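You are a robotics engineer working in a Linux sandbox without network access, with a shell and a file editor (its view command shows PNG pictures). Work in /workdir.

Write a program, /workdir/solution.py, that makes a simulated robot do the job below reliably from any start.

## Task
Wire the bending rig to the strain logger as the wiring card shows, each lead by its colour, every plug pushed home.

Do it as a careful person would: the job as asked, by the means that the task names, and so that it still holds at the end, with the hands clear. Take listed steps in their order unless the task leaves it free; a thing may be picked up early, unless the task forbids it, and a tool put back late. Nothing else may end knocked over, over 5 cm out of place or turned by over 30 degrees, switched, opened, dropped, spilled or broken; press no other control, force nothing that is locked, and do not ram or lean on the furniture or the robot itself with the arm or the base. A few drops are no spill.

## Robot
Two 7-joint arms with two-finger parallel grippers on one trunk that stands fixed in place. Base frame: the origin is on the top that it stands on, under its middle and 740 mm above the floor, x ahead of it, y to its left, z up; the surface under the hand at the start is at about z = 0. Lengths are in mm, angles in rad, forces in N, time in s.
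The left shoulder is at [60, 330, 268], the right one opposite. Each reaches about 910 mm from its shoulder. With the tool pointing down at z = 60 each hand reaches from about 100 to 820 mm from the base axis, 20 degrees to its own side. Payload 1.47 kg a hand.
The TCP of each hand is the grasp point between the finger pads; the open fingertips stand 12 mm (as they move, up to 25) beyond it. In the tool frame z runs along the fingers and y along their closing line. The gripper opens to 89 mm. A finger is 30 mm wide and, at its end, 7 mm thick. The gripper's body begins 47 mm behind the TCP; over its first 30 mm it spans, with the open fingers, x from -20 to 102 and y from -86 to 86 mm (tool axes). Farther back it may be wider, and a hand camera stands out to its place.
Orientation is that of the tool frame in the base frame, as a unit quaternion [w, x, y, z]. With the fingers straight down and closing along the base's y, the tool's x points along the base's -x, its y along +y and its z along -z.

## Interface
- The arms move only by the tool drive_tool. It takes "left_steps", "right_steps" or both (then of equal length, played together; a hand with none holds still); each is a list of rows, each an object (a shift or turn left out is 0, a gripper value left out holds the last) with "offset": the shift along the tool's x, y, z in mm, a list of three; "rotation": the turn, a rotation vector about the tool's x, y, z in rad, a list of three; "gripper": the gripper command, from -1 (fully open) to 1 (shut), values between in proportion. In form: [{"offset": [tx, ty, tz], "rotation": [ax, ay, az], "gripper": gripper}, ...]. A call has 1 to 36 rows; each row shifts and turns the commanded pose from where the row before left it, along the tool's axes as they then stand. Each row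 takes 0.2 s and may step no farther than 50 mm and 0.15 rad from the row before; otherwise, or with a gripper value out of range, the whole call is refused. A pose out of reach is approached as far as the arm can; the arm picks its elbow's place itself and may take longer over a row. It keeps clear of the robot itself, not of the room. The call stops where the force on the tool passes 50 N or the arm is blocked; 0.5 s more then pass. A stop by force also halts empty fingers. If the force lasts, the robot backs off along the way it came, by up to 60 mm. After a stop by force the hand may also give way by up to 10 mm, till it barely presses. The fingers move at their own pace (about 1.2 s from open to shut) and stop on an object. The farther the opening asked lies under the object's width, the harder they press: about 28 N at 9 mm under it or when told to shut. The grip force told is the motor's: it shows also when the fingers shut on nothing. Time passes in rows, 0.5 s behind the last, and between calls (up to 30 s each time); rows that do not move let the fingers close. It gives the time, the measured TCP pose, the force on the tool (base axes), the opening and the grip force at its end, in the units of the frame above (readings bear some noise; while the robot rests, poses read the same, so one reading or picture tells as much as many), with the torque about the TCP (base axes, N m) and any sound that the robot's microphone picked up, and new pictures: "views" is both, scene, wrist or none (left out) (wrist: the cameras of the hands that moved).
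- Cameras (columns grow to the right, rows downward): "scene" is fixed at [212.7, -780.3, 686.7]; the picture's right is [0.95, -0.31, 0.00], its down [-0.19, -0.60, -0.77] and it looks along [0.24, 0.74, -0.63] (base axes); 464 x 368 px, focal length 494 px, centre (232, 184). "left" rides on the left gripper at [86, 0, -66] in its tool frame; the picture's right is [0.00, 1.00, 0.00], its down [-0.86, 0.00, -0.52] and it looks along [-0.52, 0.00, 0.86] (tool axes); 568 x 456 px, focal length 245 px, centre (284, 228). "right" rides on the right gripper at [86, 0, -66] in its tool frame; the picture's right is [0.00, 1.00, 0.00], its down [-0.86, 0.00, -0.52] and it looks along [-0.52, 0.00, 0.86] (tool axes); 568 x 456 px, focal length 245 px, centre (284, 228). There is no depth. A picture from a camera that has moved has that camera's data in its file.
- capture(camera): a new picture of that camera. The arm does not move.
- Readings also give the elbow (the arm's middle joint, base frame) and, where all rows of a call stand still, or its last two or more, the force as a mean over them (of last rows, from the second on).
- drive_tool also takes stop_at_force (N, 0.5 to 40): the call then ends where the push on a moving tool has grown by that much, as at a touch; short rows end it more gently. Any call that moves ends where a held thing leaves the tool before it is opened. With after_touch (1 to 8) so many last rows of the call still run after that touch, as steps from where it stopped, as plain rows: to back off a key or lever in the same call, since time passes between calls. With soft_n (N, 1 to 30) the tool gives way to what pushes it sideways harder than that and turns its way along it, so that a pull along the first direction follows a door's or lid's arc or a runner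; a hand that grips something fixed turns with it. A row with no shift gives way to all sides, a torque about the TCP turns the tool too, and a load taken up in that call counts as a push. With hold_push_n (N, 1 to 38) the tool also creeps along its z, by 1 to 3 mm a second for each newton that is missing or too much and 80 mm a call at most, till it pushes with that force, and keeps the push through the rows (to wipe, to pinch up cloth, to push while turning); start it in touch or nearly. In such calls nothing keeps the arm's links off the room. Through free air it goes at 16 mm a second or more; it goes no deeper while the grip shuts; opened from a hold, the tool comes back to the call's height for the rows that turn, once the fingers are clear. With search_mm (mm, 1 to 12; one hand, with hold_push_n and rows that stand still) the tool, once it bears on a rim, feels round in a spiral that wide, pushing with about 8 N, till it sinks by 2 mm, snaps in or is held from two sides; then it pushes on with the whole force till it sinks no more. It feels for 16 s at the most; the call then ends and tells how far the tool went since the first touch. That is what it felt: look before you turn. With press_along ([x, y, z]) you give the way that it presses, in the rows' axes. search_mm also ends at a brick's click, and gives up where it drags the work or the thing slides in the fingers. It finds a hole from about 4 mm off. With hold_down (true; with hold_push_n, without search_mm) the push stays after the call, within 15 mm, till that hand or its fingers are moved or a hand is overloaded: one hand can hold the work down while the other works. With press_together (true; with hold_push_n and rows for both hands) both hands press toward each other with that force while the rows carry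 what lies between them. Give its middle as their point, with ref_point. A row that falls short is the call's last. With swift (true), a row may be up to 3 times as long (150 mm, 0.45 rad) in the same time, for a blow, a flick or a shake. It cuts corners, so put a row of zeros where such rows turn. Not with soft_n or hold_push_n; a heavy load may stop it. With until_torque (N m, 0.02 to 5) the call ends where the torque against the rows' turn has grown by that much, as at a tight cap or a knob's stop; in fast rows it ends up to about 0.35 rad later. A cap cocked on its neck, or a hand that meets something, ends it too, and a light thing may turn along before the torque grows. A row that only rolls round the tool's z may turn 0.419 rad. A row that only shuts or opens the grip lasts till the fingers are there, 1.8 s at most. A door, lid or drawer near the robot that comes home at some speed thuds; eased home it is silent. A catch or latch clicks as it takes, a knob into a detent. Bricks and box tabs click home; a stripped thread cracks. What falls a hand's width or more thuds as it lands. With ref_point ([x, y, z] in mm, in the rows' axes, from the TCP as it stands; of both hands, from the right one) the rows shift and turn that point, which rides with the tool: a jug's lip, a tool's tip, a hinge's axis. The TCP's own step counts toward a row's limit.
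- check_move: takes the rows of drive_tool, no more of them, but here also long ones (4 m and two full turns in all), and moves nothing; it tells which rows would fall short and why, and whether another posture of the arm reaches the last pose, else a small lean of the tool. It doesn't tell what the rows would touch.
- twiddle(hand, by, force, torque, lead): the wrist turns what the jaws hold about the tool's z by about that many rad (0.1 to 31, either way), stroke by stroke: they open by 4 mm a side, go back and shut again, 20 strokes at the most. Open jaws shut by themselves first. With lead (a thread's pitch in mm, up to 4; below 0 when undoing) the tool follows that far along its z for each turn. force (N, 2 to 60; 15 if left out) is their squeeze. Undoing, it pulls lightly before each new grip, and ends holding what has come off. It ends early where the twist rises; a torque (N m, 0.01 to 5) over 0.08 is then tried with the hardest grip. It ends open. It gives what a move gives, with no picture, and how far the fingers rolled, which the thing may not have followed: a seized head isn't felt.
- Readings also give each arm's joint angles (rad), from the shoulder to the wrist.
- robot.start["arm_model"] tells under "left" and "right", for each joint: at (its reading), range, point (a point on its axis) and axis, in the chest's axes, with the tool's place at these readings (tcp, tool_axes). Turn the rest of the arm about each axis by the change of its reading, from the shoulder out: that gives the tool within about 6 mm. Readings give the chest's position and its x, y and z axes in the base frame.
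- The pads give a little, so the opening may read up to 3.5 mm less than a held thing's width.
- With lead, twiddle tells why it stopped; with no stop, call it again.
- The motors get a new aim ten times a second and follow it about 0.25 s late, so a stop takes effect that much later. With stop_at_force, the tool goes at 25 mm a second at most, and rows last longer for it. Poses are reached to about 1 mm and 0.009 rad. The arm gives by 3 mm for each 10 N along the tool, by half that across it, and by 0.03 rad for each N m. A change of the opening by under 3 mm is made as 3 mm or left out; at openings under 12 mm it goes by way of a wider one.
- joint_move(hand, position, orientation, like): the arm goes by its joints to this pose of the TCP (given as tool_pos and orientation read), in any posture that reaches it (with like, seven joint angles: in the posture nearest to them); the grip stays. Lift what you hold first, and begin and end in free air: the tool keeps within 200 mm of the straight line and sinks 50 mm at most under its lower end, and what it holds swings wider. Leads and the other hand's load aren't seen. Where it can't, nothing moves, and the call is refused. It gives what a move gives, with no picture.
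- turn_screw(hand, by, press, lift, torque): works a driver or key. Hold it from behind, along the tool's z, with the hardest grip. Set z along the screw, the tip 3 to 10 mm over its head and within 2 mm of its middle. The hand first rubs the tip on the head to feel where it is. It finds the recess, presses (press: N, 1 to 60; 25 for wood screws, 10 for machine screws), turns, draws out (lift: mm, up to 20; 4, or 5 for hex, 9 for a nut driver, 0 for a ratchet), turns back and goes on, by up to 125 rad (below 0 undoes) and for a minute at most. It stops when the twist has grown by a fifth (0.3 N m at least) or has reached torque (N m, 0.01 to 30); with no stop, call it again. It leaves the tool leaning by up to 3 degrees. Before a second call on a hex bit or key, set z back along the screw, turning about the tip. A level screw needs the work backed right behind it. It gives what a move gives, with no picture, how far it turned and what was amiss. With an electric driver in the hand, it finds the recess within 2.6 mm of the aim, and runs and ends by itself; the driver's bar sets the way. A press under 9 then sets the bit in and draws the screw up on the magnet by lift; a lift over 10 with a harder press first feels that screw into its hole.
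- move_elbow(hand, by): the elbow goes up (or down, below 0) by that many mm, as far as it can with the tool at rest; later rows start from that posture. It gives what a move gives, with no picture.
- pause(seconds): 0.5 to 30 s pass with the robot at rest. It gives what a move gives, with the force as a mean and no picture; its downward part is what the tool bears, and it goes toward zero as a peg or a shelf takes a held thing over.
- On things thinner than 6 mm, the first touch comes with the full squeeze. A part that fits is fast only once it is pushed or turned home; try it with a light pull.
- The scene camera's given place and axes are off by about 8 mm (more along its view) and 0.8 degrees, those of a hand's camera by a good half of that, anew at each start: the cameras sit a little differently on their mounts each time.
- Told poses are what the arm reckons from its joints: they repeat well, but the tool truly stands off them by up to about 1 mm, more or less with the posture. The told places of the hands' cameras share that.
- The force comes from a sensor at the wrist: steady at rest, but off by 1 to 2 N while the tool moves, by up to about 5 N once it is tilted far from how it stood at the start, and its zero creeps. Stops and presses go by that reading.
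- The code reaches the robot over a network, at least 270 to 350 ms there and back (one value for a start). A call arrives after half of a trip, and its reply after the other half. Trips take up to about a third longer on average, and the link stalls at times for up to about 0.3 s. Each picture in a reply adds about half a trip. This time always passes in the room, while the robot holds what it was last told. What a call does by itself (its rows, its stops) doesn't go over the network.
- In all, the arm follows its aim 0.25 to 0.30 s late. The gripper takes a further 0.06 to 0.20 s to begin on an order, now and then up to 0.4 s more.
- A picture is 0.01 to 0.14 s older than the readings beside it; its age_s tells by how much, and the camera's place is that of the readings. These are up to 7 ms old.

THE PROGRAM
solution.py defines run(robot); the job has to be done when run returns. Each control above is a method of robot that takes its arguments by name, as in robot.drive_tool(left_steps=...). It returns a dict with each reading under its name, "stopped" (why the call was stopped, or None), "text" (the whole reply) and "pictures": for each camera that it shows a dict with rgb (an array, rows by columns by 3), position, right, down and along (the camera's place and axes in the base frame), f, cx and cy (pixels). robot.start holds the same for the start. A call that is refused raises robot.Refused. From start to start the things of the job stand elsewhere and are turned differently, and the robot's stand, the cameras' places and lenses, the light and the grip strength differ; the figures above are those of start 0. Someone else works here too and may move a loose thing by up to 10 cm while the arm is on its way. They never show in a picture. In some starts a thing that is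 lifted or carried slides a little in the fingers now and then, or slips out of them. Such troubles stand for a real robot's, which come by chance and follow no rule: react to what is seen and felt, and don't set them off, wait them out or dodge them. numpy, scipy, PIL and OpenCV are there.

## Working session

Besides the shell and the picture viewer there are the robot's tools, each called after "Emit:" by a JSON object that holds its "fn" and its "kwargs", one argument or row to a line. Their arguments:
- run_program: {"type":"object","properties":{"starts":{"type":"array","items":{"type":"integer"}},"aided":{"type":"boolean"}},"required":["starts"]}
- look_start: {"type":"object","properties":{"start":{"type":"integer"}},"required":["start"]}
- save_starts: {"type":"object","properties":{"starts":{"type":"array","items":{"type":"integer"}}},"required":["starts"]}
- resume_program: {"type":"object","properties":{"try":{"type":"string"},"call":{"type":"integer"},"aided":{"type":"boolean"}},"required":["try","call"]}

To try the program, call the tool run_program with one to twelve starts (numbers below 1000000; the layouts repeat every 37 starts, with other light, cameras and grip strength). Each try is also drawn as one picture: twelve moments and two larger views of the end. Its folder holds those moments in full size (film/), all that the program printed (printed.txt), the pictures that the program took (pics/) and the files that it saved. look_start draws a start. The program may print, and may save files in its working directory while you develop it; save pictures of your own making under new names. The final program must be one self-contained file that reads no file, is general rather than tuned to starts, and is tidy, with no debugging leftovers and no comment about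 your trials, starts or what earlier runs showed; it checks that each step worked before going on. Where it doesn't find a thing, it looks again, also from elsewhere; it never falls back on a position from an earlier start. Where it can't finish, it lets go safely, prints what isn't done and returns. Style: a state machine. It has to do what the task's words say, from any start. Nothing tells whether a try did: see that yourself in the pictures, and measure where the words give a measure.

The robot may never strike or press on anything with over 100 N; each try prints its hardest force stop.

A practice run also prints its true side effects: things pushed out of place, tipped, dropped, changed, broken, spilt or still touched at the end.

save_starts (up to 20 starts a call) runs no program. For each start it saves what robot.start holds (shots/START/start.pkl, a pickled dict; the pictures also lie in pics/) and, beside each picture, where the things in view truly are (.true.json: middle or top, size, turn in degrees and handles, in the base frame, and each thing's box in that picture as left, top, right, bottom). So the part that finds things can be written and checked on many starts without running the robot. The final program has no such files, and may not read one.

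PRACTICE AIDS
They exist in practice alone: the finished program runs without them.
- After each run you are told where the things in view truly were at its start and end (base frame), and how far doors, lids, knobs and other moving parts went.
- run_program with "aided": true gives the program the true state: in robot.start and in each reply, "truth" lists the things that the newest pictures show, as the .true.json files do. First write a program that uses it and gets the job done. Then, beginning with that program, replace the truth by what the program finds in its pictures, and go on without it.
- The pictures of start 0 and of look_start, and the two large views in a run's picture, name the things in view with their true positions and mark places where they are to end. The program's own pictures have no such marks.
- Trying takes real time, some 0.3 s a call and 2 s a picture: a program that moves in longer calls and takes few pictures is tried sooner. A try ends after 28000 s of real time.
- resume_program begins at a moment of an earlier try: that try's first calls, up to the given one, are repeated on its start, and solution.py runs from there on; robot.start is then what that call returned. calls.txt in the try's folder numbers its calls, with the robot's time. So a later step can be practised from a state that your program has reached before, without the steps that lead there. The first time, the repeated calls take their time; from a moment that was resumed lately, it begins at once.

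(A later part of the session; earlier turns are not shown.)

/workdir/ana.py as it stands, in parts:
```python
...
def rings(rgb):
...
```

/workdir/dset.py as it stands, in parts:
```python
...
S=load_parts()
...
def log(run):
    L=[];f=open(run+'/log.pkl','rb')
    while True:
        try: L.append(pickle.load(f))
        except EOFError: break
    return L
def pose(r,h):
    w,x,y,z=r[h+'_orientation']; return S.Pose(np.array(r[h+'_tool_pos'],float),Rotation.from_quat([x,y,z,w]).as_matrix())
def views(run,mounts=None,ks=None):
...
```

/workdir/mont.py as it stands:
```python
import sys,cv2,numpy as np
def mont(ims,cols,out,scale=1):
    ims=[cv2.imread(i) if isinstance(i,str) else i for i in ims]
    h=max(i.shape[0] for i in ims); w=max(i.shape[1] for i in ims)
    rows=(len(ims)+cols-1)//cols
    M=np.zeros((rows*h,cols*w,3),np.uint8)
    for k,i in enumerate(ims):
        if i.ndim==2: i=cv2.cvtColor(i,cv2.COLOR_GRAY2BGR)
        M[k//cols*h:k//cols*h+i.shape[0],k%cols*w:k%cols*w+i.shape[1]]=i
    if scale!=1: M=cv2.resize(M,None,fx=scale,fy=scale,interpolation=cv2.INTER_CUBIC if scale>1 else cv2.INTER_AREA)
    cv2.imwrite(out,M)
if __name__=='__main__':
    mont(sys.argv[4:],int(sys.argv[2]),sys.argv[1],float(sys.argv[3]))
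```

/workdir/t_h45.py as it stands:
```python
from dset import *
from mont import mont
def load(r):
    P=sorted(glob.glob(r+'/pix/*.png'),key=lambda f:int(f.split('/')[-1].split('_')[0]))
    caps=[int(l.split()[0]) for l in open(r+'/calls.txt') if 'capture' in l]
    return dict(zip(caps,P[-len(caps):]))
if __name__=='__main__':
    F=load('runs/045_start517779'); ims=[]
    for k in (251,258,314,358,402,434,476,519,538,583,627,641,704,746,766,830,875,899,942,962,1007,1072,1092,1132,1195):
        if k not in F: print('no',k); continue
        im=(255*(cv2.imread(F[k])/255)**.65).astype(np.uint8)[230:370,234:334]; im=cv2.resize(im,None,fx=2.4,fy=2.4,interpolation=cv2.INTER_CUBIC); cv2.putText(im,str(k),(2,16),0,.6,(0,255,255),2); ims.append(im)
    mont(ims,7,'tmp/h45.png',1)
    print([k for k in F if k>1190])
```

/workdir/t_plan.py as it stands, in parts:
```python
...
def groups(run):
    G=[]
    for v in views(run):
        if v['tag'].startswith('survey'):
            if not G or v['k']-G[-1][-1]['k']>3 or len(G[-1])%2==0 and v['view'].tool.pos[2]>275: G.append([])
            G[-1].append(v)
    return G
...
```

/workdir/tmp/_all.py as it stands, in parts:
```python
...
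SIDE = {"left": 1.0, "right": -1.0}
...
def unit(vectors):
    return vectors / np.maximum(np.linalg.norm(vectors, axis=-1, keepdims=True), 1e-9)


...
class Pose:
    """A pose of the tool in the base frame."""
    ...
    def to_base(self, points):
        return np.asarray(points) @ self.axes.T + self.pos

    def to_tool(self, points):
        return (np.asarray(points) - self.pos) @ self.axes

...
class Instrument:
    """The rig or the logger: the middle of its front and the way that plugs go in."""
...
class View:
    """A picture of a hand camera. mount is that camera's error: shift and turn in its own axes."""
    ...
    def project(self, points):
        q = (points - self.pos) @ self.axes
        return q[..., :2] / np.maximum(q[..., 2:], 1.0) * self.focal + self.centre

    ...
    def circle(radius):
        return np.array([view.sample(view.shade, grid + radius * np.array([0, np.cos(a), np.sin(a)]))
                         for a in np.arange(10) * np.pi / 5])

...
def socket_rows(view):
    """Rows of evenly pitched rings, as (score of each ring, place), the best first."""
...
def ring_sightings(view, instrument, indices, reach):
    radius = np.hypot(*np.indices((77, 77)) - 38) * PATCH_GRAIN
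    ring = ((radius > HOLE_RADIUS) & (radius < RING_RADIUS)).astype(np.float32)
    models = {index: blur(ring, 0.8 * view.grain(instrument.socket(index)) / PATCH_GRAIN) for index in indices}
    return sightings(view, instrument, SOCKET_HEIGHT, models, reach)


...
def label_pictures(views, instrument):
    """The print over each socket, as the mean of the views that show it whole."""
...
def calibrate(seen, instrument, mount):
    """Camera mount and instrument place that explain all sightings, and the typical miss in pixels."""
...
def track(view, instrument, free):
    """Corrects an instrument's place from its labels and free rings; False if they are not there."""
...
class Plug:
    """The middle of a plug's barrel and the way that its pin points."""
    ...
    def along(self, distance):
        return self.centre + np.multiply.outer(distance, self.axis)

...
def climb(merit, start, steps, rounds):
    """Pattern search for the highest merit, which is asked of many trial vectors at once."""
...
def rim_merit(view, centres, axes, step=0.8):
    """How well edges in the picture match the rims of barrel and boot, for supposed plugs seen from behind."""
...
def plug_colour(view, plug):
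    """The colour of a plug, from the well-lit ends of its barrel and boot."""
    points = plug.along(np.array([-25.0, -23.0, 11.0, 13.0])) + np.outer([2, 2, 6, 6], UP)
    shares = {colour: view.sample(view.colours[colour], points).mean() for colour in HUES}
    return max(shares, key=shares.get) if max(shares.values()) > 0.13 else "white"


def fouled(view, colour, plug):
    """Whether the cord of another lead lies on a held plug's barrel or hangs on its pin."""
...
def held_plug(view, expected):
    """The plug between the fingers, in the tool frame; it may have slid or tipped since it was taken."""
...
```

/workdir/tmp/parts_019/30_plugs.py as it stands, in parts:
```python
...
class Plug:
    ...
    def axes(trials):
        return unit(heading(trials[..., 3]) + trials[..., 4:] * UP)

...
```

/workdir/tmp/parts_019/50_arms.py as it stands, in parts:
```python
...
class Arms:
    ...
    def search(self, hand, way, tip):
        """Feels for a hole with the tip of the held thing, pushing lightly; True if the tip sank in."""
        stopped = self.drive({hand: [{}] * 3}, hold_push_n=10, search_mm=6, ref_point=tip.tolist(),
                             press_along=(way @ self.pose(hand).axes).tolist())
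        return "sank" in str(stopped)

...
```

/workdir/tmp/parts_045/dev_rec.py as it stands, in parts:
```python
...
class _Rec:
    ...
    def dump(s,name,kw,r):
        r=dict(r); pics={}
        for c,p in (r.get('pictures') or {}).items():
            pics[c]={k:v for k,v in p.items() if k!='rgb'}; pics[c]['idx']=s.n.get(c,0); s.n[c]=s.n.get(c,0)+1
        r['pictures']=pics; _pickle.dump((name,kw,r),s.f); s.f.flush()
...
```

View /workdir/tmp/h45.png

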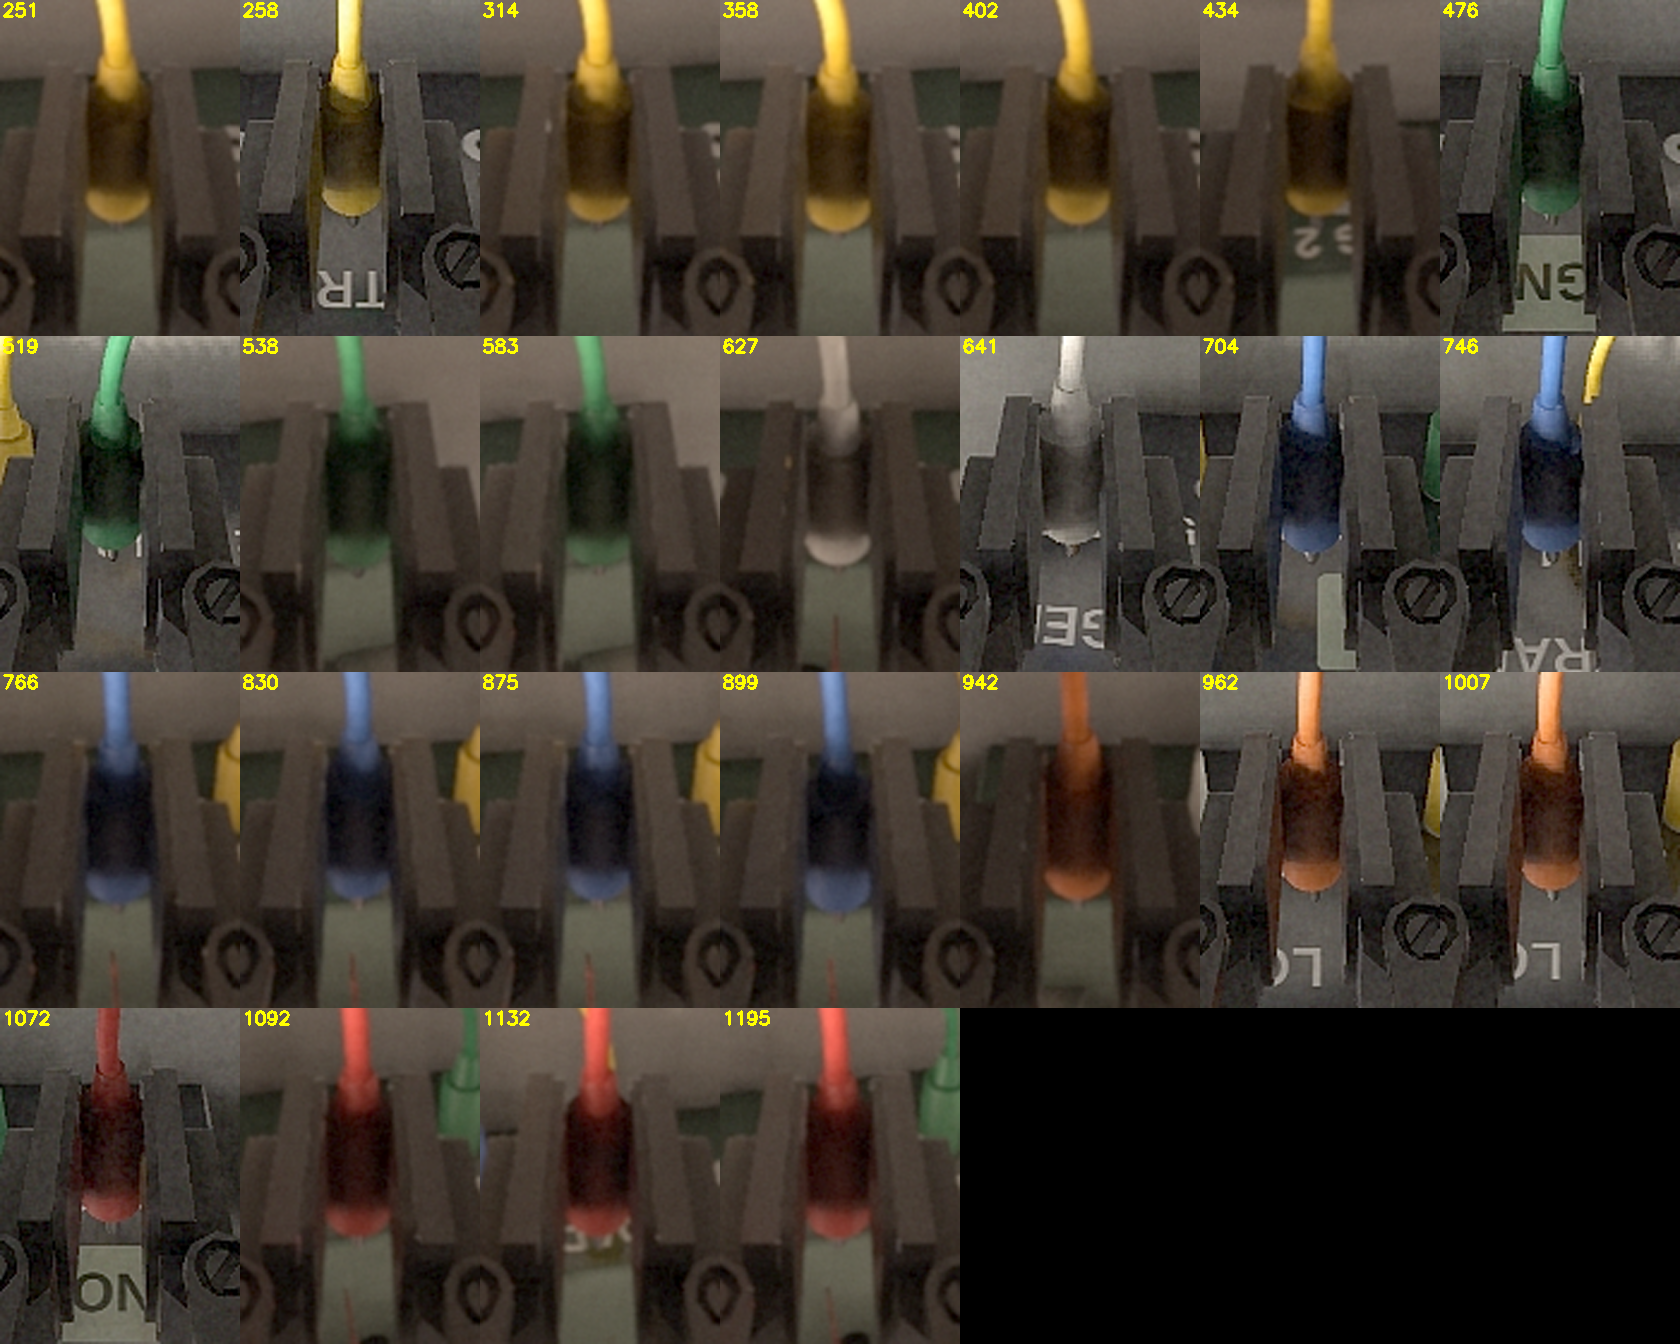

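```bash
cd /workdir && cat > t_h45b.py <<'E'
from t_h45 import *
CA=np.column_stack([[0,1,0],[-0.857,0,-0.515],[-0.515,0,0.857]])
def mk(f,mount,opening=13.5):
    p=json.load(open(f[:-3]+'json')); p['rgb']=cv2.imread(f)[...,::-1]
    A=np.column_stack([p[k] for k in('right','down','along')]); T=A@CA.T
    return S.View(p,S.Pose(np.array(p['position'])-T@CP,T),opening,mount)
# camera in tool frame, from a logged run
v=views('runs/044_start9013',ks=[139])[0]['view']; CP=v.tool.to_tool(v.told_pos); CA=v.tool.axes.T@v.told_axes
v=views('runs/044_start9014',ks=[2])[0]['view']; print(CP,v.tool.to_tool(v.told_pos))
def calib(r):
    F=load(r); M={};I={}
    for h in S.HANDS:
        ks=[k for k in F if k<50 and h in F[k]]
        m=np.zeros(6)
        for n,k in enumerate(ks):
            pl=[p for rings,p in S.socket_rows(mk(F[k],m,89)) if rings.min()>.2 and S.SIDE[h]*p[1]>0]
            if pl: break
        inst=S.Instrument('rig' if h=='left' else 'logger',pl[0]); seen=[];V=[]
        for k in ks[n+1:n+8]:
            V.append(mk(F[k],m,20)); seen+=S.ring_sightings(V[-1],inst,range(6),12)
            m,inst.place,miss=S.calibrate(seen,inst,m)
        inst.labels=S.label_pictures(V,inst)
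        print(h,ks,len(seen),miss,m*[1,1,1,57,57,57],inst.place*[1,1,57]); M[h]=m; I[h]=inst
    return F,M,I
if __name__=='__main__':
    F,M,I=calib('runs/045_start517779')
    col=dict(zip((251,476,627,704,942,1072),('yellow','green','white','blue','orange','red')))
    for k in (251,258,314,358,402,434,476,519,538,583,627,641,704,746,766,830,875,899,942,962,1007,1072,1092,1132,1195,1240,1306):
        c=col[max(j for j in col if j<=k)]; h='left' if 'left' in F[k] else 'right'
        v=mk(F[k],M[h]); t=S.Plug(S.GRIP_POINT,S.unit(np.array([-1,0,.07])))
        s=S.held_plug(v,t); out=[]
        for g in (s,t):
            p=S.Plug(v.tool.to_base(g.centre),v.tool.axes@g.axis); out+=[S.plug_colour(v,p),bool(S.fouled(v,c,p))]
        print(k,h[0],c,s.centre,round(np.degrees(np.arcsin(s.axis[2])),1),round(s.score,2),'tip',s.along(28.3)-t.along(28.3),out)
E
python3 t_h45b.py
```

```text
[ 87.4   1.1 -67.5] [ 86.   -0.5 -66.1]
left [2, 7, 10, 13, 16, 20, 23, 26] 30 0.09194044075701933 [ 0.4  1.   0.9 -0.3  0.2 -0.1] [479.6 201.8  -3.1]
right [4, 29, 32, 36, 39, 42, 45, 48] 30 0.0841859217448596 [ 0.8  1.9 -5.8  0.2 -0.1 -0. ] [ 475.2 -117.1   -2.1]
251 l yellow [-6.3  1.4 23.5] -7.7 0.49 tip [ 0.9  1.4 -2.3] ['yellow', True, 'yellow', True]
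258 r yellow [-6.4 -0.5 20.4] 4.7 0.61 tip [ 0.6 -0.5  0.7] ['yellow', False, 'yellow', False]
314 l yellow [-6.6  1.5 23. ] -2.9 0.47 tip [ 0.4  1.5 -0.4] ['yellow', True, 'yellow', True]
358 l yellow [-5.2  1.5 20.9] -11.5 0.5 tip [ 2.3  1.5 -6.7] ['yellow', True, 'yellow', True]
402 l yellow [-6.6  1.6 22.9] -6.4 0.5 tip [ 0.5  1.6 -2.2] ['yellow', True, 'yellow', False]
434 l yellow [-5.5  1.4 23. ] 0.1 0.46 tip [1.4 1.4 1. ] ['yellow', False, 'yellow', False]
476 r green [-6.8 -0.4 20.8] 4.8 0.51 tip [ 0.2 -0.4  1.2] ['green', False, 'green', False]
519 r green [-6.5 -0.5 20.7] 5.3 0.58 tip [ 0.6 -0.5  1.3] ['green', False, 'green', False]
538 l green [-6.7  1.5 25.7] 4.0 0.38 tip [0.3 1.5 5.7] ['green', False, 'green', False]
583 l green [-6.8  1.4 26.2] 2.5 0.38 tip [0.1 1.4 5.5] ['green', False, 'green', False]
627 l white [-6.7  1.5 20.2] 2.5 0.46 tip [ 0.2  1.5 -0.5] ['white', False, 'white', False]
641 r white [-3.4 -0.5 20. ] 3.1 0.49 tip [ 3.6 -0.5 -0.4] ['white', False, 'white', False]
704 r blue [-5.9 -0.5 20.9] -2.7 0.54 tip [ 1.1 -0.5 -2.4] ['blue', False, 'blue', False]
746 r blue [-6.8 -0.4 20.2] 5.6 0.58 tip [ 0.2 -0.4  1. ] ['blue', False, 'blue', False]
766 l blue [-4.9  1.4 20.6] -11.7 0.43 tip [ 2.7  1.4 -7.1] ['blue', False, 'blue', False]
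830 l blue [-6.   1.5 22.3] -10.8 0.42 tip [ 1.4  1.5 -5. ] ['blue', False, 'blue', False]
875 l blue [-6.4  1.5 22.5] -12.0 0.44 tip [ 1.2  1.5 -5.3] ['blue', False, 'blue', False]
899 l blue [-8.3  1.8 18.3] 4.6 0.41 tip [-1.3  1.8 -1.4] ['blue', False, 'blue', False]
942 l orange [-6.5  1.4 20.4] 2.7 0.47 tip [ 0.5  1.4 -0.2] ['orange', False, 'orange', False]
962 r orange [-6.  -0.5 20.5] -3.9 0.53 tip [ 1.  -0.5 -3.4] ['orange', False, 'orange', False]
1007 r orange [-6.3 -0.5 22.1] -10.6 0.54 tip [ 1.1 -0.5 -5. ] ['orange', False, 'orange', False]
1072 r red [-6.3 -0.5 20.7] 4.6 0.52 tip [ 0.7 -0.5  1. ] ['red', False, 'red', False]
1092 l red [-5.6  1.3 20.8] -6.4 0.44 tip [ 1.5  1.3 -4.3] ['red', False, 'red', False]
1132 l red [-6.8  1.7 20.3] 2.8 0.47 tip [ 0.1  1.7 -0.4] ['red', True, 'red', True]
1195 l red [-5.5  1.3 20.7] -6.4 0.42 tip [ 1.6  1.3 -4.4] ['red', False, 'red', False]
1240 l red [-6.8  1.5 26.8] 3.6 0.41 tip [0.2 1.5 6.6] ['red', False, 'red', False]
1306 l red [-4.5  1.3 20.6] -6.9 0.42 tip [ 2.7  1.3 -4.8] ['red', False, 'red', False]
```

```bash
cd /workdir && nproc; cat t_held3.py | head -40; ls -d runs/*/pix | cut -c6-8 | sort | uniq -c | tr '\n' ' '; grep -h -A12 "PIC held" runs/044_start9001/out.txt | head -30 | cut -c1-220; grep -h "PIC held" runs/027_*/out.txt | head -3 | cut -c1-250
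```

```text
2
from dset import *
import time
def load(f='tmp/held.pkl'):
    C=[]
    for n,c,rgb,tp,ta,p,a,f,Tp,Ta,h,t,ti in pickle.load(open(f,'rb')):
        v=S.View(dict(rgb=rgb,position=tp,right=ta[:,0],down=ta[:,1],along=ta[:,2],f=f,cx=284,cy=228),S.Pose(Tp,Ta),14,np.zeros(6)); v.pos,v.axes=p,a
        C.append((n,c,v,h,t,ti))
    return C
def test(C,show=True):
    E=[]
    for n,c,v,hold,tr,tilt in C:
        p=S.held_plug(v,S.Plug(hold,np.array([-np.cos(.07),0,np.sin(.07)])))
        a=v.tool.lean+np.radians(90-tilt); T=S.Plug(tr,np.array([-np.cos(a),0,np.sin(a)]))
        e=np.r_[(p.centre-tr),np.degrees(np.arcsin(p.axis[2])-a),(p.along(28)-T.along(28))[2],p.score*100]; E.append(e)
        if show and (abs(e[4])>2.5 or abs(e[3])>4 or abs(e[0])>2.5 or abs(tilt-90)>6 or abs(tr-hold).max()>3): print(n,c,tilt,tr-hold,e)
    print(len(E),'\n',np.percentile(E,[0,10,50,90,100],axis=0))
if __name__=='__main__':
    t=time.time(); test(load()); print(time.time()-t)
     10 032      12 033      12 034       6 035      10 036      12 037      12 042       8 044      12 045 [167 360] PIC held yellow left track True [-0.4  0.1  0. ] hold [-6.9 -0.  20.8] seen [-6.8  0.5 21.5] 4.33 0.59 gap 13.7 
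[167 360] fit yellow False 6.32
[170 367] feel (0, 0) 6.89 [ 2.2  0.5 -1.4]
[171 368]   step 0.03 [-1.6 -0.1 -4.2]
[172 370]   step 1.25 [-6.1 -0.  -3.1]
[173 371]   step 2.36 [-8.7  0.1 -2. ]
[174 373]   step 3.1 [-13.2   0.6  -0.1]
[175 374]   step 4.2 [-16.3   1.2   0.1]
[176 376] heard snap
[176 376]   step 7.43 [-12.8   0.4  -1.7]
[177 377] INSERTED yellow left True [-3.2 -0.5 -5.4]
[179 381] STATE CARRY
[180 382] STATE INSERT
[181 382] PIC held yellow right track True [0.  0.2 0. ] hold [-6.8 -0.  20.3] seen [-6.8  0.7 18.5] 24.96 0.5 gap 13.7 
[181 382] fit yellow False 4.74
[184 390] feel (0, 0) 4.99 [ 0.5  0.2 -0.4]
[185 392]   step 0.1 [-3.8 -0.7  0.2]
[186 393]   step 0.3 [-6.8  0.2 -0.3]
[187 395]   step 2.81 [-6.   0.5 -1.9]
[188 396]   step 4.11 [-9.5  0.1 -0.7]
[189 398]   step 4.71 [-12.3  -0.5  -0.6]
[190 399]   step 5.3 [-16.2   0.2   1.1]
[191 400]   step 5.7 [-18.7  -0.1   0.7]
[192 402] INSERTED yellow right False [-2.8  1.7 -4.4]
[194 405] STATE CARRY
[194 405] STATE PRESS_HOME
--
[272 558] PIC held blue left track True [0.4 0.2 0. ] hold [-7.2 -0.  20.9] seen [-6.9  0.4 20.9] 4.31 0.55 gap 14.0 
[272 558] fit blue False 6.44
[275 566] feel (0, 0) 6.9 [ 2.6 -0.3 -1.8]
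[203 388] PIC held yellow left track True [ 0.4 -0.2  0. ] hold [-7.  -0.  23.9] seen [-7.1 -0.4 23.7] 4.15 0.59 gap 13.7 TRUE [-7.3  0.8 24.2] 90
[217 414] PIC held yellow right track True [-0.1 -0.1  0. ] hold [-6.7 -0.  21.1] seen [-6.4  0.7 21.4] 3.74 0.6 gap 13.7 TRUE [-6.  -0.4 21.4] 90
[436 871] PIC held white left track True [-0.1  0.1  0. ] hold [-7.3  0.  20.9] seen [-7.4  0.1 21.5] 3.09 0.65 gap 14.0 TRUE [-6.9  0.6 21.6] 90
```

```bash
cd /workdir && cat > mk_held.py <<'E'
from t_h45b import *
import os
C=[]
def pack(v): 
    return dict(rgb=v.rgb.astype(np.uint8),tp=v.told_pos,ta=v.told_axes,p=v.pos,a=v.axes,f=v.focal,c=v.centre,T=(v.tool.pos,v.tool.axes))
for run in sorted(glob.glob('runs/0[34]*_start*')):
    if not(os.path.exists(run+'/pix') and os.path.exists(run+'/log.pkl')): continue
    T=open(run+'/out.txt').read().split('\n'); L=log(run)
    items=[];gk={}
    for i,l in enumerate(T):
        m=re.match(r'\[(\d+) \d+\] down (\w+) (\w+) barrel',l)
        if m: gk[m[3]]=int(m[1])
        m=re.match(r'\[(\d+) \d+\] PIC held (\w+) (\w+) track.* hold \[(.*?)\] seen \[(.*?)\] (\S+) (\S+) gap (\S+)',l)
        if m:
            j=i+1; feels=[]
            while j<len(T) and 'STATE' not in T[j]:
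                f=re.search(r'feel \((.*), (.*)\) (\S+)',T[j])
                if f: feels.append([float(x) for x in f.groups()])
                j+=1
            ok=any('INSERTED' in x for x in T[i:j]); lean=np.arcsin(-pose(L[gk[m[3]]][2],m[3]).axes[2,0])
            items.append(dict(run=run[5:],k=int(m[1]),col=m[2],hand=m[3],hold=np.array(m[4].split(),float),lean=lean,seen=np.r_[np.array(m[5].split(),float),float(m[6])],score=float(m[7]),feels=feels,ok=ok,fit=T[i+1].split('] ')[1],gk=gk[m[3]]))
    V={v['k']:v['view'] for v in views(run,ks={it['k'] for it in items})}
    for it in items: it['v']=pack(V[it['k']]); C.append(it)
F,M,I=calib('runs/045_start517779')
col=dict(zip((251,476,627,704,942,1072),('yellow','green','white','blue','orange','red')))
for k in (251,258,314,358,402,434,476,519,538,583,627,641,704,746,766,830,875,899,942,962,1007,1072,1092,1132,1195,1240,1306):
    c=col[max(j for j in col if j<=k)]; h='left' if 'left' in F[k] else 'right'
    C.append(dict(run='045_start517779',k=k,col=c,hand=h,hold=np.array([-7,0,20.6]),lean=.07,seen=np.zeros(4),score=0,feels=[],ok=None,fit='',gk=0,v=pack(mk(F[k],M[h]))))
pickle.dump(C,open('tmp/held2.pkl','wb')); print(len(C))
E
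python3 mk_held.py; cat > t_held4.py <<'E'
from dset import *
C=pickle.load(open('tmp/held2.pkl','rb'))
def view(c):
    d=c['v']; ta=d['ta']
    v=S.View(dict(rgb=d['rgb'],position=d['tp'],right=ta[:,0],down=ta[:,1],along=ta[:,2],f=d['f'],cx=284,cy=228),S.Pose(*d['T']),14,np.zeros(6)); v.pos,v.axes,v.centre=d['p'],d['a'],d['c']; return v
def P(x,p): return S.Plug(np.array(x,float),np.array([-np.cos(p),0,np.sin(p)]))
def taken(c): return P(c['hold'],c['lean'])
def dev(s,t): return np.r_[(s.along(28.3)-t.along(28.3))[[0,2]],np.degrees(np.arcsin(s.axis[2])-np.arcsin(t.axis[2]))]
if __name__=='__main__':
    n=0
    for i,c in enumerate(C):
        if c['ok'] is None: continue
        d=dev(P(c['seen'][:3],np.radians(c['seen'][3])),taken(c))
        if abs(d[1])>2.2 or abs(d[0])>3 or abs(d[2])>6 or not c['ok'] or len(c['feels'])>1:
            n+=1; print(i,c['run'],c['k'],c['col'],c['hand'][0],d,c['score'],'OK' if c['ok'] else 'no',len(c['feels']),c['feels'][-1:],c['fit'][4:] if not c['feels'] else '')
    print(n)
E
python3 t_held4.py
```

```text
[ 87.4   1.1 -67.5] [ 86.   -0.5 -66.1]
left [2, 7, 10, 13, 16, 20, 23, 26] 30 0.09194044075701933 [ 0.4  1.   0.9 -0.3  0.2 -0.1] [479.6 201.8  -3.1]
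right [4, 29, 32, 36, 39, 42, 45, 48] 30 0.0841859217448596 [ 0.8  1.9 -5.8  0.2 -0.1 -0. ] [ 475.2 -117.1   -2.1]
911
0 032_start38 171 white r [ 4.8 -0.2  0.2] 0.53 OK 1 [[0.0, 0.0, 9.95]] 
3 032_start38 830 orange r [16.1 -0.3 -0.6] 0.5 no 0 [] orange True -10.24
6 032_start38 1048 yellow l [-0.1 -2.5 -4.5] 0.44 no 0 [] yellow True 6.4
29 032_start44 515 orange l [-0.1 -3.8 -5.8] 0.49 OK 1 [[0.0, 0.0, 6.33]] 
42 032_start45 1048 green l [0.2 2.7 7. ] 0.53 OK 1 [[0.0, 0.0, 7.59]] 
61 032_start49 720 red r [-3.2 -0.2  2.2] 0.52 OK 1 [[0.0, 0.0, 5.96]] 
66 032_start49 963 red l [-1.4 -1.7  2.8] 0.52 no 5 [[-1.4, 0.0, 8.48]] 
67 032_start49 999 red l [ 0.5  7.  14.2] 0.51 OK 6 [[0.0, 3.0, 7.41]] 
69 032_start49 1139 red l [-0.6 -4.  -5.1] 0.59 OK 1 [[0.0, 0.0, 6.75]] 
104 032_start555006 558 orange l [  1.4  -4.7 -10.4] 0.5 no 0 [] orange False -10.33
112 032_start74025 375 white r [ 4.9 -0.6 -0.6] 0.56 OK 1 [[0.0, 0.0, 7.29]] 
124 033_start42 451 blue r [-4.7  0.   0.6] 0.54 OK 1 [[0.0, 0.0, 5.33]] 
134 033_start45 304 green l [ 4.3  8.5 16.6] 0.48 no 5 [[-1.4, 0.0, 14.8]] 
135 033_start45 337 green l [ 0.3 -0.5 -1.2] 0.5 no 0 [] green True 7.38
143 033_start45 807 white r [0.2 2.8 5.8] 0.56 OK 1 [[0.0, 0.0, 5.27]] 
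163 033_start53 308 white r [ 4.4  0.2 -0.4] 0.47 OK 1 [[0.0, 0.0, 3.98]] 
169 033_start53 566 orange r [ 1.4 -3.8 -9.4] 0.51 no 5 [[-1.4, 0.0, 14.88]] 
172 033_start55 159 white r [5.4 0.3 0.9] 0.53 OK 1 [[0.0, 0.0, 7.84]] 
202 033_start57 323 green l [-0.4 -2.  -3.3] 0.44 OK 2 [[0.0, 1.5, 9.93]] 
210 033_start58 222 white r [ 0.5 -2.5 -9.2] 0.5 no 0 [] white False -8.96
237 033_start61 309 white r [ 3.5  0.6 -0.4] 0.49 OK 1 [[0.0, 0.0, 7.78]] 
249 033_start87 404 white r [ 4.4 -0.2  0.8] 0.58 OK 1 [[0.0, 0.0, 10.61]] 
256 034_start3700 126 yellow l [ 0.  -3.8 -3.4] 0.56 OK 1 [[0.0, 0.0, 3.35]] 
289 034_start3702 447 orange l [0.  0.4 0.8] 0.61 no 0 [] orange False 5.77
317 034_start3706 243 blue l [  1.2  -4.7 -13.1] 0.42 no 0 [] blue False -13.1
318 034_start3706 251 blue r [ 1.2 -3.1 -8.2] 0.5 no 5 [[-1.4, 0.0, 14.26]] 
322 034_start3706 543 yellow r [ 0.6 -1.6 -6.3] 0.55 no 0 [] yellow False -6.37
325 034_start3706 668 green r [ 1.8 -3.7 -8.1] 0.47 no 5 [[-1.4, 0.0, 15.52]] 
331 034_start3706 935 white r [-0.3 -4.2 -7.7] 0.48 no 0 [] white False -7.24
332 034_start3706 942 white l [  2.1  -4.2 -11.3] 0.54 no 0 [] white False -9.86
333 034_start3706 1044 white l [-0.3  0.   1.5] 0.43 OK 3 [[0.0, -1.5, 7.92]] 
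334 034_start3706 1077 white r [3.6 0.9 0.7] 0.49 OK 1 [[0.0, 0.0, 4.65]] 
351 034_start3711 337 green r [-0.8 -4.8 -7.8] 0.38 no 5 [[-1.4, 0.0, 11.69]] 
356 034_start3711 537 red r [ 0.2  5.2 -0.7] 0.38 OK 1 [[0.0, 0.0, 12.04]] 
410 035_start3707 376 white r [  1.9  -7.  -12.5] 0.47 no 5 [[-1.4, 0.0, 9.85]] 
411 035_start3707 412 white r [ 2.8 -5.3 -9. ] 0.56 no 11 [[-1.3, -1.7, 8.67]] 
412 035_start3707 485 white r [ 0.  -2.4 -4.6] 0.5 OK 7 [[0.0, -3.0, 1.81]] 
439 035_start3710 340 white l [-0.   2.5  6.5] 0.58 OK 1 [[0.0, 0.0, 7.07]] 
464 035_start3717 241 white l [ 2.   6.5 13.1] 0.43 no 5 [[-1.4, 0.0, 13.23]] 
465 035_start3717 278 white l [  1.5  -4.6 -10.9] 0.53 OK 1 [[0.0, 0.0, 8.4]] 
502 037_start205504 283 blue r [ 0.7 -3.4 -8.2] 0.46 no 5 [[-1.4, 0.0, 14.14]] 
509 037_start205504 537 orange l [-0.3 -0.2 -0.6] 0.54 no 0 [] orange False 6.37
532 037_start33 421 blue r [ 0.1 -0.6 -0.4] 0.59 OK 2 [[0.0, 1.5, 9.26]] 
537 037_start337023 199 yellow l [0.1 2.9 6.8] 0.57 OK 1 [[0.0, 0.0, 2.34]] 
540 037_start337023 408 white l [ 4.  -0.   0.6] 0.45 OK 1 [[0.0, 0.0, 7.8]] 
553 037_start34 327 blue l [ 0.1 -2.4 -3. ] 0.45 OK 1 [[0.0, 0.0, 5.25]] 
565 037_start402776 340 white r [ 0.2 -3.2 -8.8] 0.54 no 0 [] white False -8.58
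567 037_start402776 412 white r [0.2 2.5 4.7] 0.55 OK 1 [[0.0, 0.0, 6.45]] 
588 037_start534262 271 white r [6.5 0.2 0.6] 0.46 OK 1 [[0.0, 0.0, 4.32]] 
598 037_start600017 173 yellow r [-0.1 -2.5 -3.5] 0.48 OK 1 [[0.0, 0.0, 5.46]] 
610 037_start665775 148 white r [1.4 3.2 4.6] 0.5 OK 1 [[0.0, 0.0, 10.1]] 
623 037_start74013 334 blue r [ 1.3 -3.  -7.5] 0.47 no 5 [[-1.4, 0.0, 13.93]] 
627 037_start74013 933 green r [ 1.9 -2.1 -6.8] 0.37 OK 1 [[0.0, 0.0, 3.8]] 
644 042_start45 1029 white r [ 0.7 -2.7 -6.1] 0.54 OK 1 [[0.0, 0.0, 8.34]] 
645 042_start45 1047 white l [3.6 0.1 1.1] 0.47 OK 3 [[0.0, -1.5, 12.83]] 
647 042_start74013 191 yellow r [ 1.  -2.9 -8. ] 0.54 no 5 [[-1.4, 0.0, 13.64]] 
652 042_start74013 492 white r [ 3.3 -0.8 -1.3] 0.44 OK 1 [[0.0, 0.0, 12.1]] 
671 042_start7445 153 white r [  3.5  -3.8 -10.1] 0.47 no 0 [] white False -13.71
678 042_start7445 448 green l [-0.2 -2.8 -4.7] 0.56 OK 2 [[0.0, 1.5, 10.58]] 
692 042_start7524 1041 red r [ 1.5  4.7 15.5] 0.52 OK 1 [[0.0, 0.0, 6.16]] 
696 042_start8011 215 green l [0.7 2.3 6.4] 0.58 OK 1 [[0.0, 0.0, 10.55]] 
738 042_start8051 383 white l [3.4 0.2 0.1] 0.5 OK 1 [[0.0, 0.0, 8.17]] 
747 042_start8054 320 white r [ 1.4 -2.9 -6.8] 0.55 no 0 [] white False -7.53
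748 042_start8054 365 white r [6.6 2.  4.4] 0.46 OK 1 [[0.0, 0.0, 6.77]] 
757 042_start8057 145 white r [  0.1  -5.2 -10.8] 0.49 no 0 [] white False -8.46
778 042_start8058 539 red r [-0.4  0.   0.5] 0.58 OK 2 [[0.0, 1.5, 9.13]] 
783 044_start8054 193 yellow l [ 2.8  9.2 21.7] 0.5 OK 1 [[0.0, 0.0, 3.34]] 
795 044_start8994 250 yellow r [-0.1  0.6 -0.1] 0.58 OK 3 [[0.0, -1.5, 6.72]] 
806 044_start8994 802 red r [ 1.9  8.5 20.4] 0.43 OK 1 [[0.0, 0.0, 2.38]] 
810 044_start8998 315 white r [ 4.2 -0.3 -0.9] 0.46 OK 1 [[0.0, 0.0, 8.76]] 
812 044_start8998 462 yellow l [ 2.2  6.  20.7] 0.58 OK 1 [[0.0, 0.0, 7.05]] 
817 044_start8998 1070 red l [ 0.7  4.7 12.9] 0.45 OK 1 [[0.0, 0.0, 8.6]] 
820 044_start9001 181 yellow r [ 2.6  8.1 20.8] 0.5 OK 1 [[0.0, 0.0, 4.99]] 
831 044_start9001 786 red r [ 3.3  5.8 22.4] 0.52 OK 1 [[0.0, 0.0, 3.52]] 
836 044_start9004 694 white r [1.1 2.4 7.6] 0.55 OK 1 [[0.0, 0.0, 5.5]] 
841 044_start9004 1004 orange r [ 1.7  7.7 16.3] 0.48 OK 1 [[0.0, 0.0, 2.19]] 
842 044_start9004 1147 red r [0.5 2.5 8.4] 0.56 OK 1 [[0.0, 0.0, 8.79]] 
843 044_start9004 1166 red l [ 1.9  4.8 13.3] 0.49 OK 1 [[0.0, 0.0, 5.32]] 
861 044_start9014 349 white r [7.9 3.5 7.3] 0.44 no 5 [[-1.4, 0.0, 16.28]] 
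862 044_start9014 389 white r [0.7 3.7 1.4] 0.39 OK 1 [[0.0, 0.0, 8.83]] 
883 044_start9016 719 red r [ 1.5  7.9 15. ] 0.44 OK 1 [[0.0, 0.0, 2.1]] 
81
```

```bash
cd /workdir && cat > t_held5.py <<'E'
from t_held4 import *
from mont import mont
import itertools
FALSE=[6,104,169,210,317,318,322,325,331,332,351,502,565,623,647,671,747,757,465,627,678]+[884+j for j in(0,3,4,8,9,12,14,15,16,19,20,22,24,25,26)]
TRUE=[783,806,812,817,820,831,841,843,883,692,29,69,256,644,42,410,411]
def fits(c):
    v=view(c); t=taken(c)
    def placed(tr): p=tr[...,3]; return tr[...,:3],np.stack([-np.cos(p),0*p,np.sin(p)],-1)
    start=np.r_[t.centre,c['lean']]
    def merit(tr,step=.8):
        ce,ax=placed(tr); return S.rim_merit(v,v.tool.to_base(ce),ax@v.tool.axes.T,step)-.012*np.log1p(((tr-start)/[1.5,1,1.5,.07])**2).sum(1)
    tr=start+list(itertools.product(np.arange(-1.5,1.6,.5),[-1,0,1],np.arange(-1,1.1,.5),np.radians([-2,0,2])))
    m=merit(tr); b=tr[m.argmax()]
    b,s=S.climb(merit,b,(.3,.3,.3,.01),4)
    return v,S.Plug(*placed(b),s),S.held_plug(v,t)
def draw(v,plugs,txt):
    k=3; x0,y0=244,235
    im=cv2.resize((255*(v.rgb[y0:y0+115,x0:x0+80,::-1]/255)**.6).astype(np.uint8),None,fx=k,fy=k,interpolation=cv2.INTER_CUBIC)
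    for p,col in zip(plugs,((0,255,0),(255,0,255))):
        ce,ax=v.tool.to_base(p.centre),v.tool.axes@p.axis; s=S.unit(np.cross(ax,ce-v.pos)); f=np.cross(ax,s)
        for st,r,A in((15.2,7,range(-75,76,25)),(-15.2,6.9,range(-135,136,27)),(-15.2,4.6,range(-75,76,37)),(-25.5,3,range(-70,76,70)),(28.3,0,[0])):
            for a in np.radians(list(A)):
                u=(v.project(ce+st*ax+r*(np.sin(a)*s+np.cos(a)*f))-[x0,y0]+.5)*k; cv2.circle(im,tuple(int(x) for x in u),1,col,-1)
    cv2.putText(im,txt,(2,14),0,.5,(0,255,255),1); return im
if __name__=='__main__':
    ims=[]
    for name,I in(('F',FALSE),('T',TRUE)):
        for i in I:
            v,n,g=fits(C[i]); print(name,i,C[i]['col'],dev(g,taken(C[i])),'%.3f %.3f d=%.3f'%(n.score,g.score,g.score-n.score))
            if i in(104,169,210,317,318,325,502,565,647,671,757,884,898,904,783,812,820,29,256,644,410): ims.append(draw(v,[n,g],name+str(i)))
    mont(ims,7,'tmp/h45.png',1)
E
python3 t_held5.py
```

```text
F 6 yellow [-0.1 -2.6 -4.6] 0.512 0.442 d=-0.071
F 104 orange [  1.4  -4.6 -10.3] 0.497 0.499 d=0.002
F 169 orange [ 1.1 -3.7 -9.7] 0.524 0.512 d=-0.012
F 210 white [ 0.4 -2.5 -9.2] 0.515 0.497 d=-0.018
F 317 blue [  1.2  -4.6 -13.1] 0.429 0.424 d=-0.005
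F 318 blue [ 0.8 -2.9 -8.3] 0.471 0.497 d=0.027
F 322 yellow [ 0.6 -1.6 -6.3] 0.548 0.554 d=0.007
F 325 green [ 1.3 -3.7 -8.7] 0.462 0.468 d=0.005
F 331 white [-0.3 -4.2 -7.8] 0.441 0.476 d=0.035
F 332 white [  1.7  -4.  -11.6] 0.484 0.540 d=0.055
F 351 green [-0.3  0.5  1.1] 0.514 0.519 d=0.005
F 502 blue [ 0.9 -3.6 -8.3] 0.451 0.456 d=0.005
F 565 white [-0.  -3.1 -9.2] 0.507 0.541 d=0.034
F 623 blue [ 1.3 -2.8 -7.2] 0.450 0.467 d=0.017
F 647 yellow [ 1.1 -3.2 -8.3] 0.522 0.538 d=0.016
F 671 white [ 3.1 -0.1  0.4] 0.467 0.473 d=0.005
F 747 white [ 1.4 -2.9 -6.7] 0.542 0.549 d=0.007
F 757 white [  0.2  -5.2 -10.7] 0.463 0.490 d=0.027
F 465 white [  1.4  -4.6 -11.3] 0.538 0.528 d=-0.010
F 627 green [ 2.5 -2.4 -6. ] 0.425 0.368 d=-0.057
F 678 green [-0.2 -2.8 -4.7] 0.561 0.562 d=0.001
F 884 yellow [  1.5  -3.2 -11.1] 0.469 0.492 d=0.023
F 887 yellow [  2.   -7.1 -15.8] 0.453 0.506 d=0.053
F 888 yellow [ 0.9 -2.9 -9.7] 0.468 0.503 d=0.035
F 892 green [0.4 5.1 0.1] 0.363 0.386 d=0.023
F 893 green [-0.   5.1 -1.4] 0.373 0.382 d=0.009
F 896 blue [ 1. -3. -7.] 0.538 0.544 d=0.006
F 898 blue [  2.5  -7.5 -15.6] 0.381 0.428 d=0.047
F 899 blue [  1.6  -5.6 -14.4] 0.397 0.426 d=0.029
F 900 blue [  1.3  -6.1 -16. ] 0.410 0.441 d=0.031
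F 903 orange [ 0.6 -3.8 -8.4] 0.531 0.537 d=0.007
F 904 orange [  1.1  -5.7 -14.6] 0.548 0.545 d=-0.003
F 906 red [  0.8  -4.6 -11.5] 0.411 0.440 d=0.030
F 908 red [0.4 5.3 0.2] 0.407 0.424 d=0.017
F 909 red [ 0.4  5.5 -0.7] 0.393 0.417 d=0.023
F 910 red [ 0.2  5.7 -0.6] 0.428 0.433 d=0.005
T 783 yellow [ 2.8  9.2 21.8] 0.423 0.497 d=0.073
T 806 red [ 8.3  4.6 21.7] 0.367 0.441 d=0.073
T 812 yellow [ 2.3  6.  20.7] 0.457 0.583 d=0.126
T 817 red [ 0.7  4.7 12.9] 0.411 0.453 d=0.042
T 820 yellow [ 2.2  8.3 20.7] 0.408 0.504 d=0.095
T 831 red [ 3.3  5.9 22.4] 0.401 0.521 d=0.120
T 841 orange [ 1.8  7.7 16.2] 0.415 0.484 d=0.069
T 843 red [ 2.2  4.7 13.4] 0.463 0.495 d=0.031
T 883 red [ 1.6  7.8 14.9] 0.429 0.436 d=0.006
T 692 red [ 1.6  4.7 15.6] 0.478 0.518 d=0.040
T 29 orange [-0.  -3.9 -5.8] 0.454 0.486 d=0.032
T 69 red [-0.4 -4.1 -4.9] 0.532 0.591 d=0.060
T 256 yellow [ 0.  -3.8 -3.5] 0.552 0.556 d=0.004
T 644 white [ 1.  -2.8 -5.9] 0.514 0.538 d=0.024
T 42 green [0.2 2.8 7. ] 0.497 0.528 d=0.031
T 410 white [  2.   -6.8 -12.3] 0.415 0.465 d=0.050
T 411 white [ 2.8 -5.3 -9. ] 0.456 0.561 d=0.104
```

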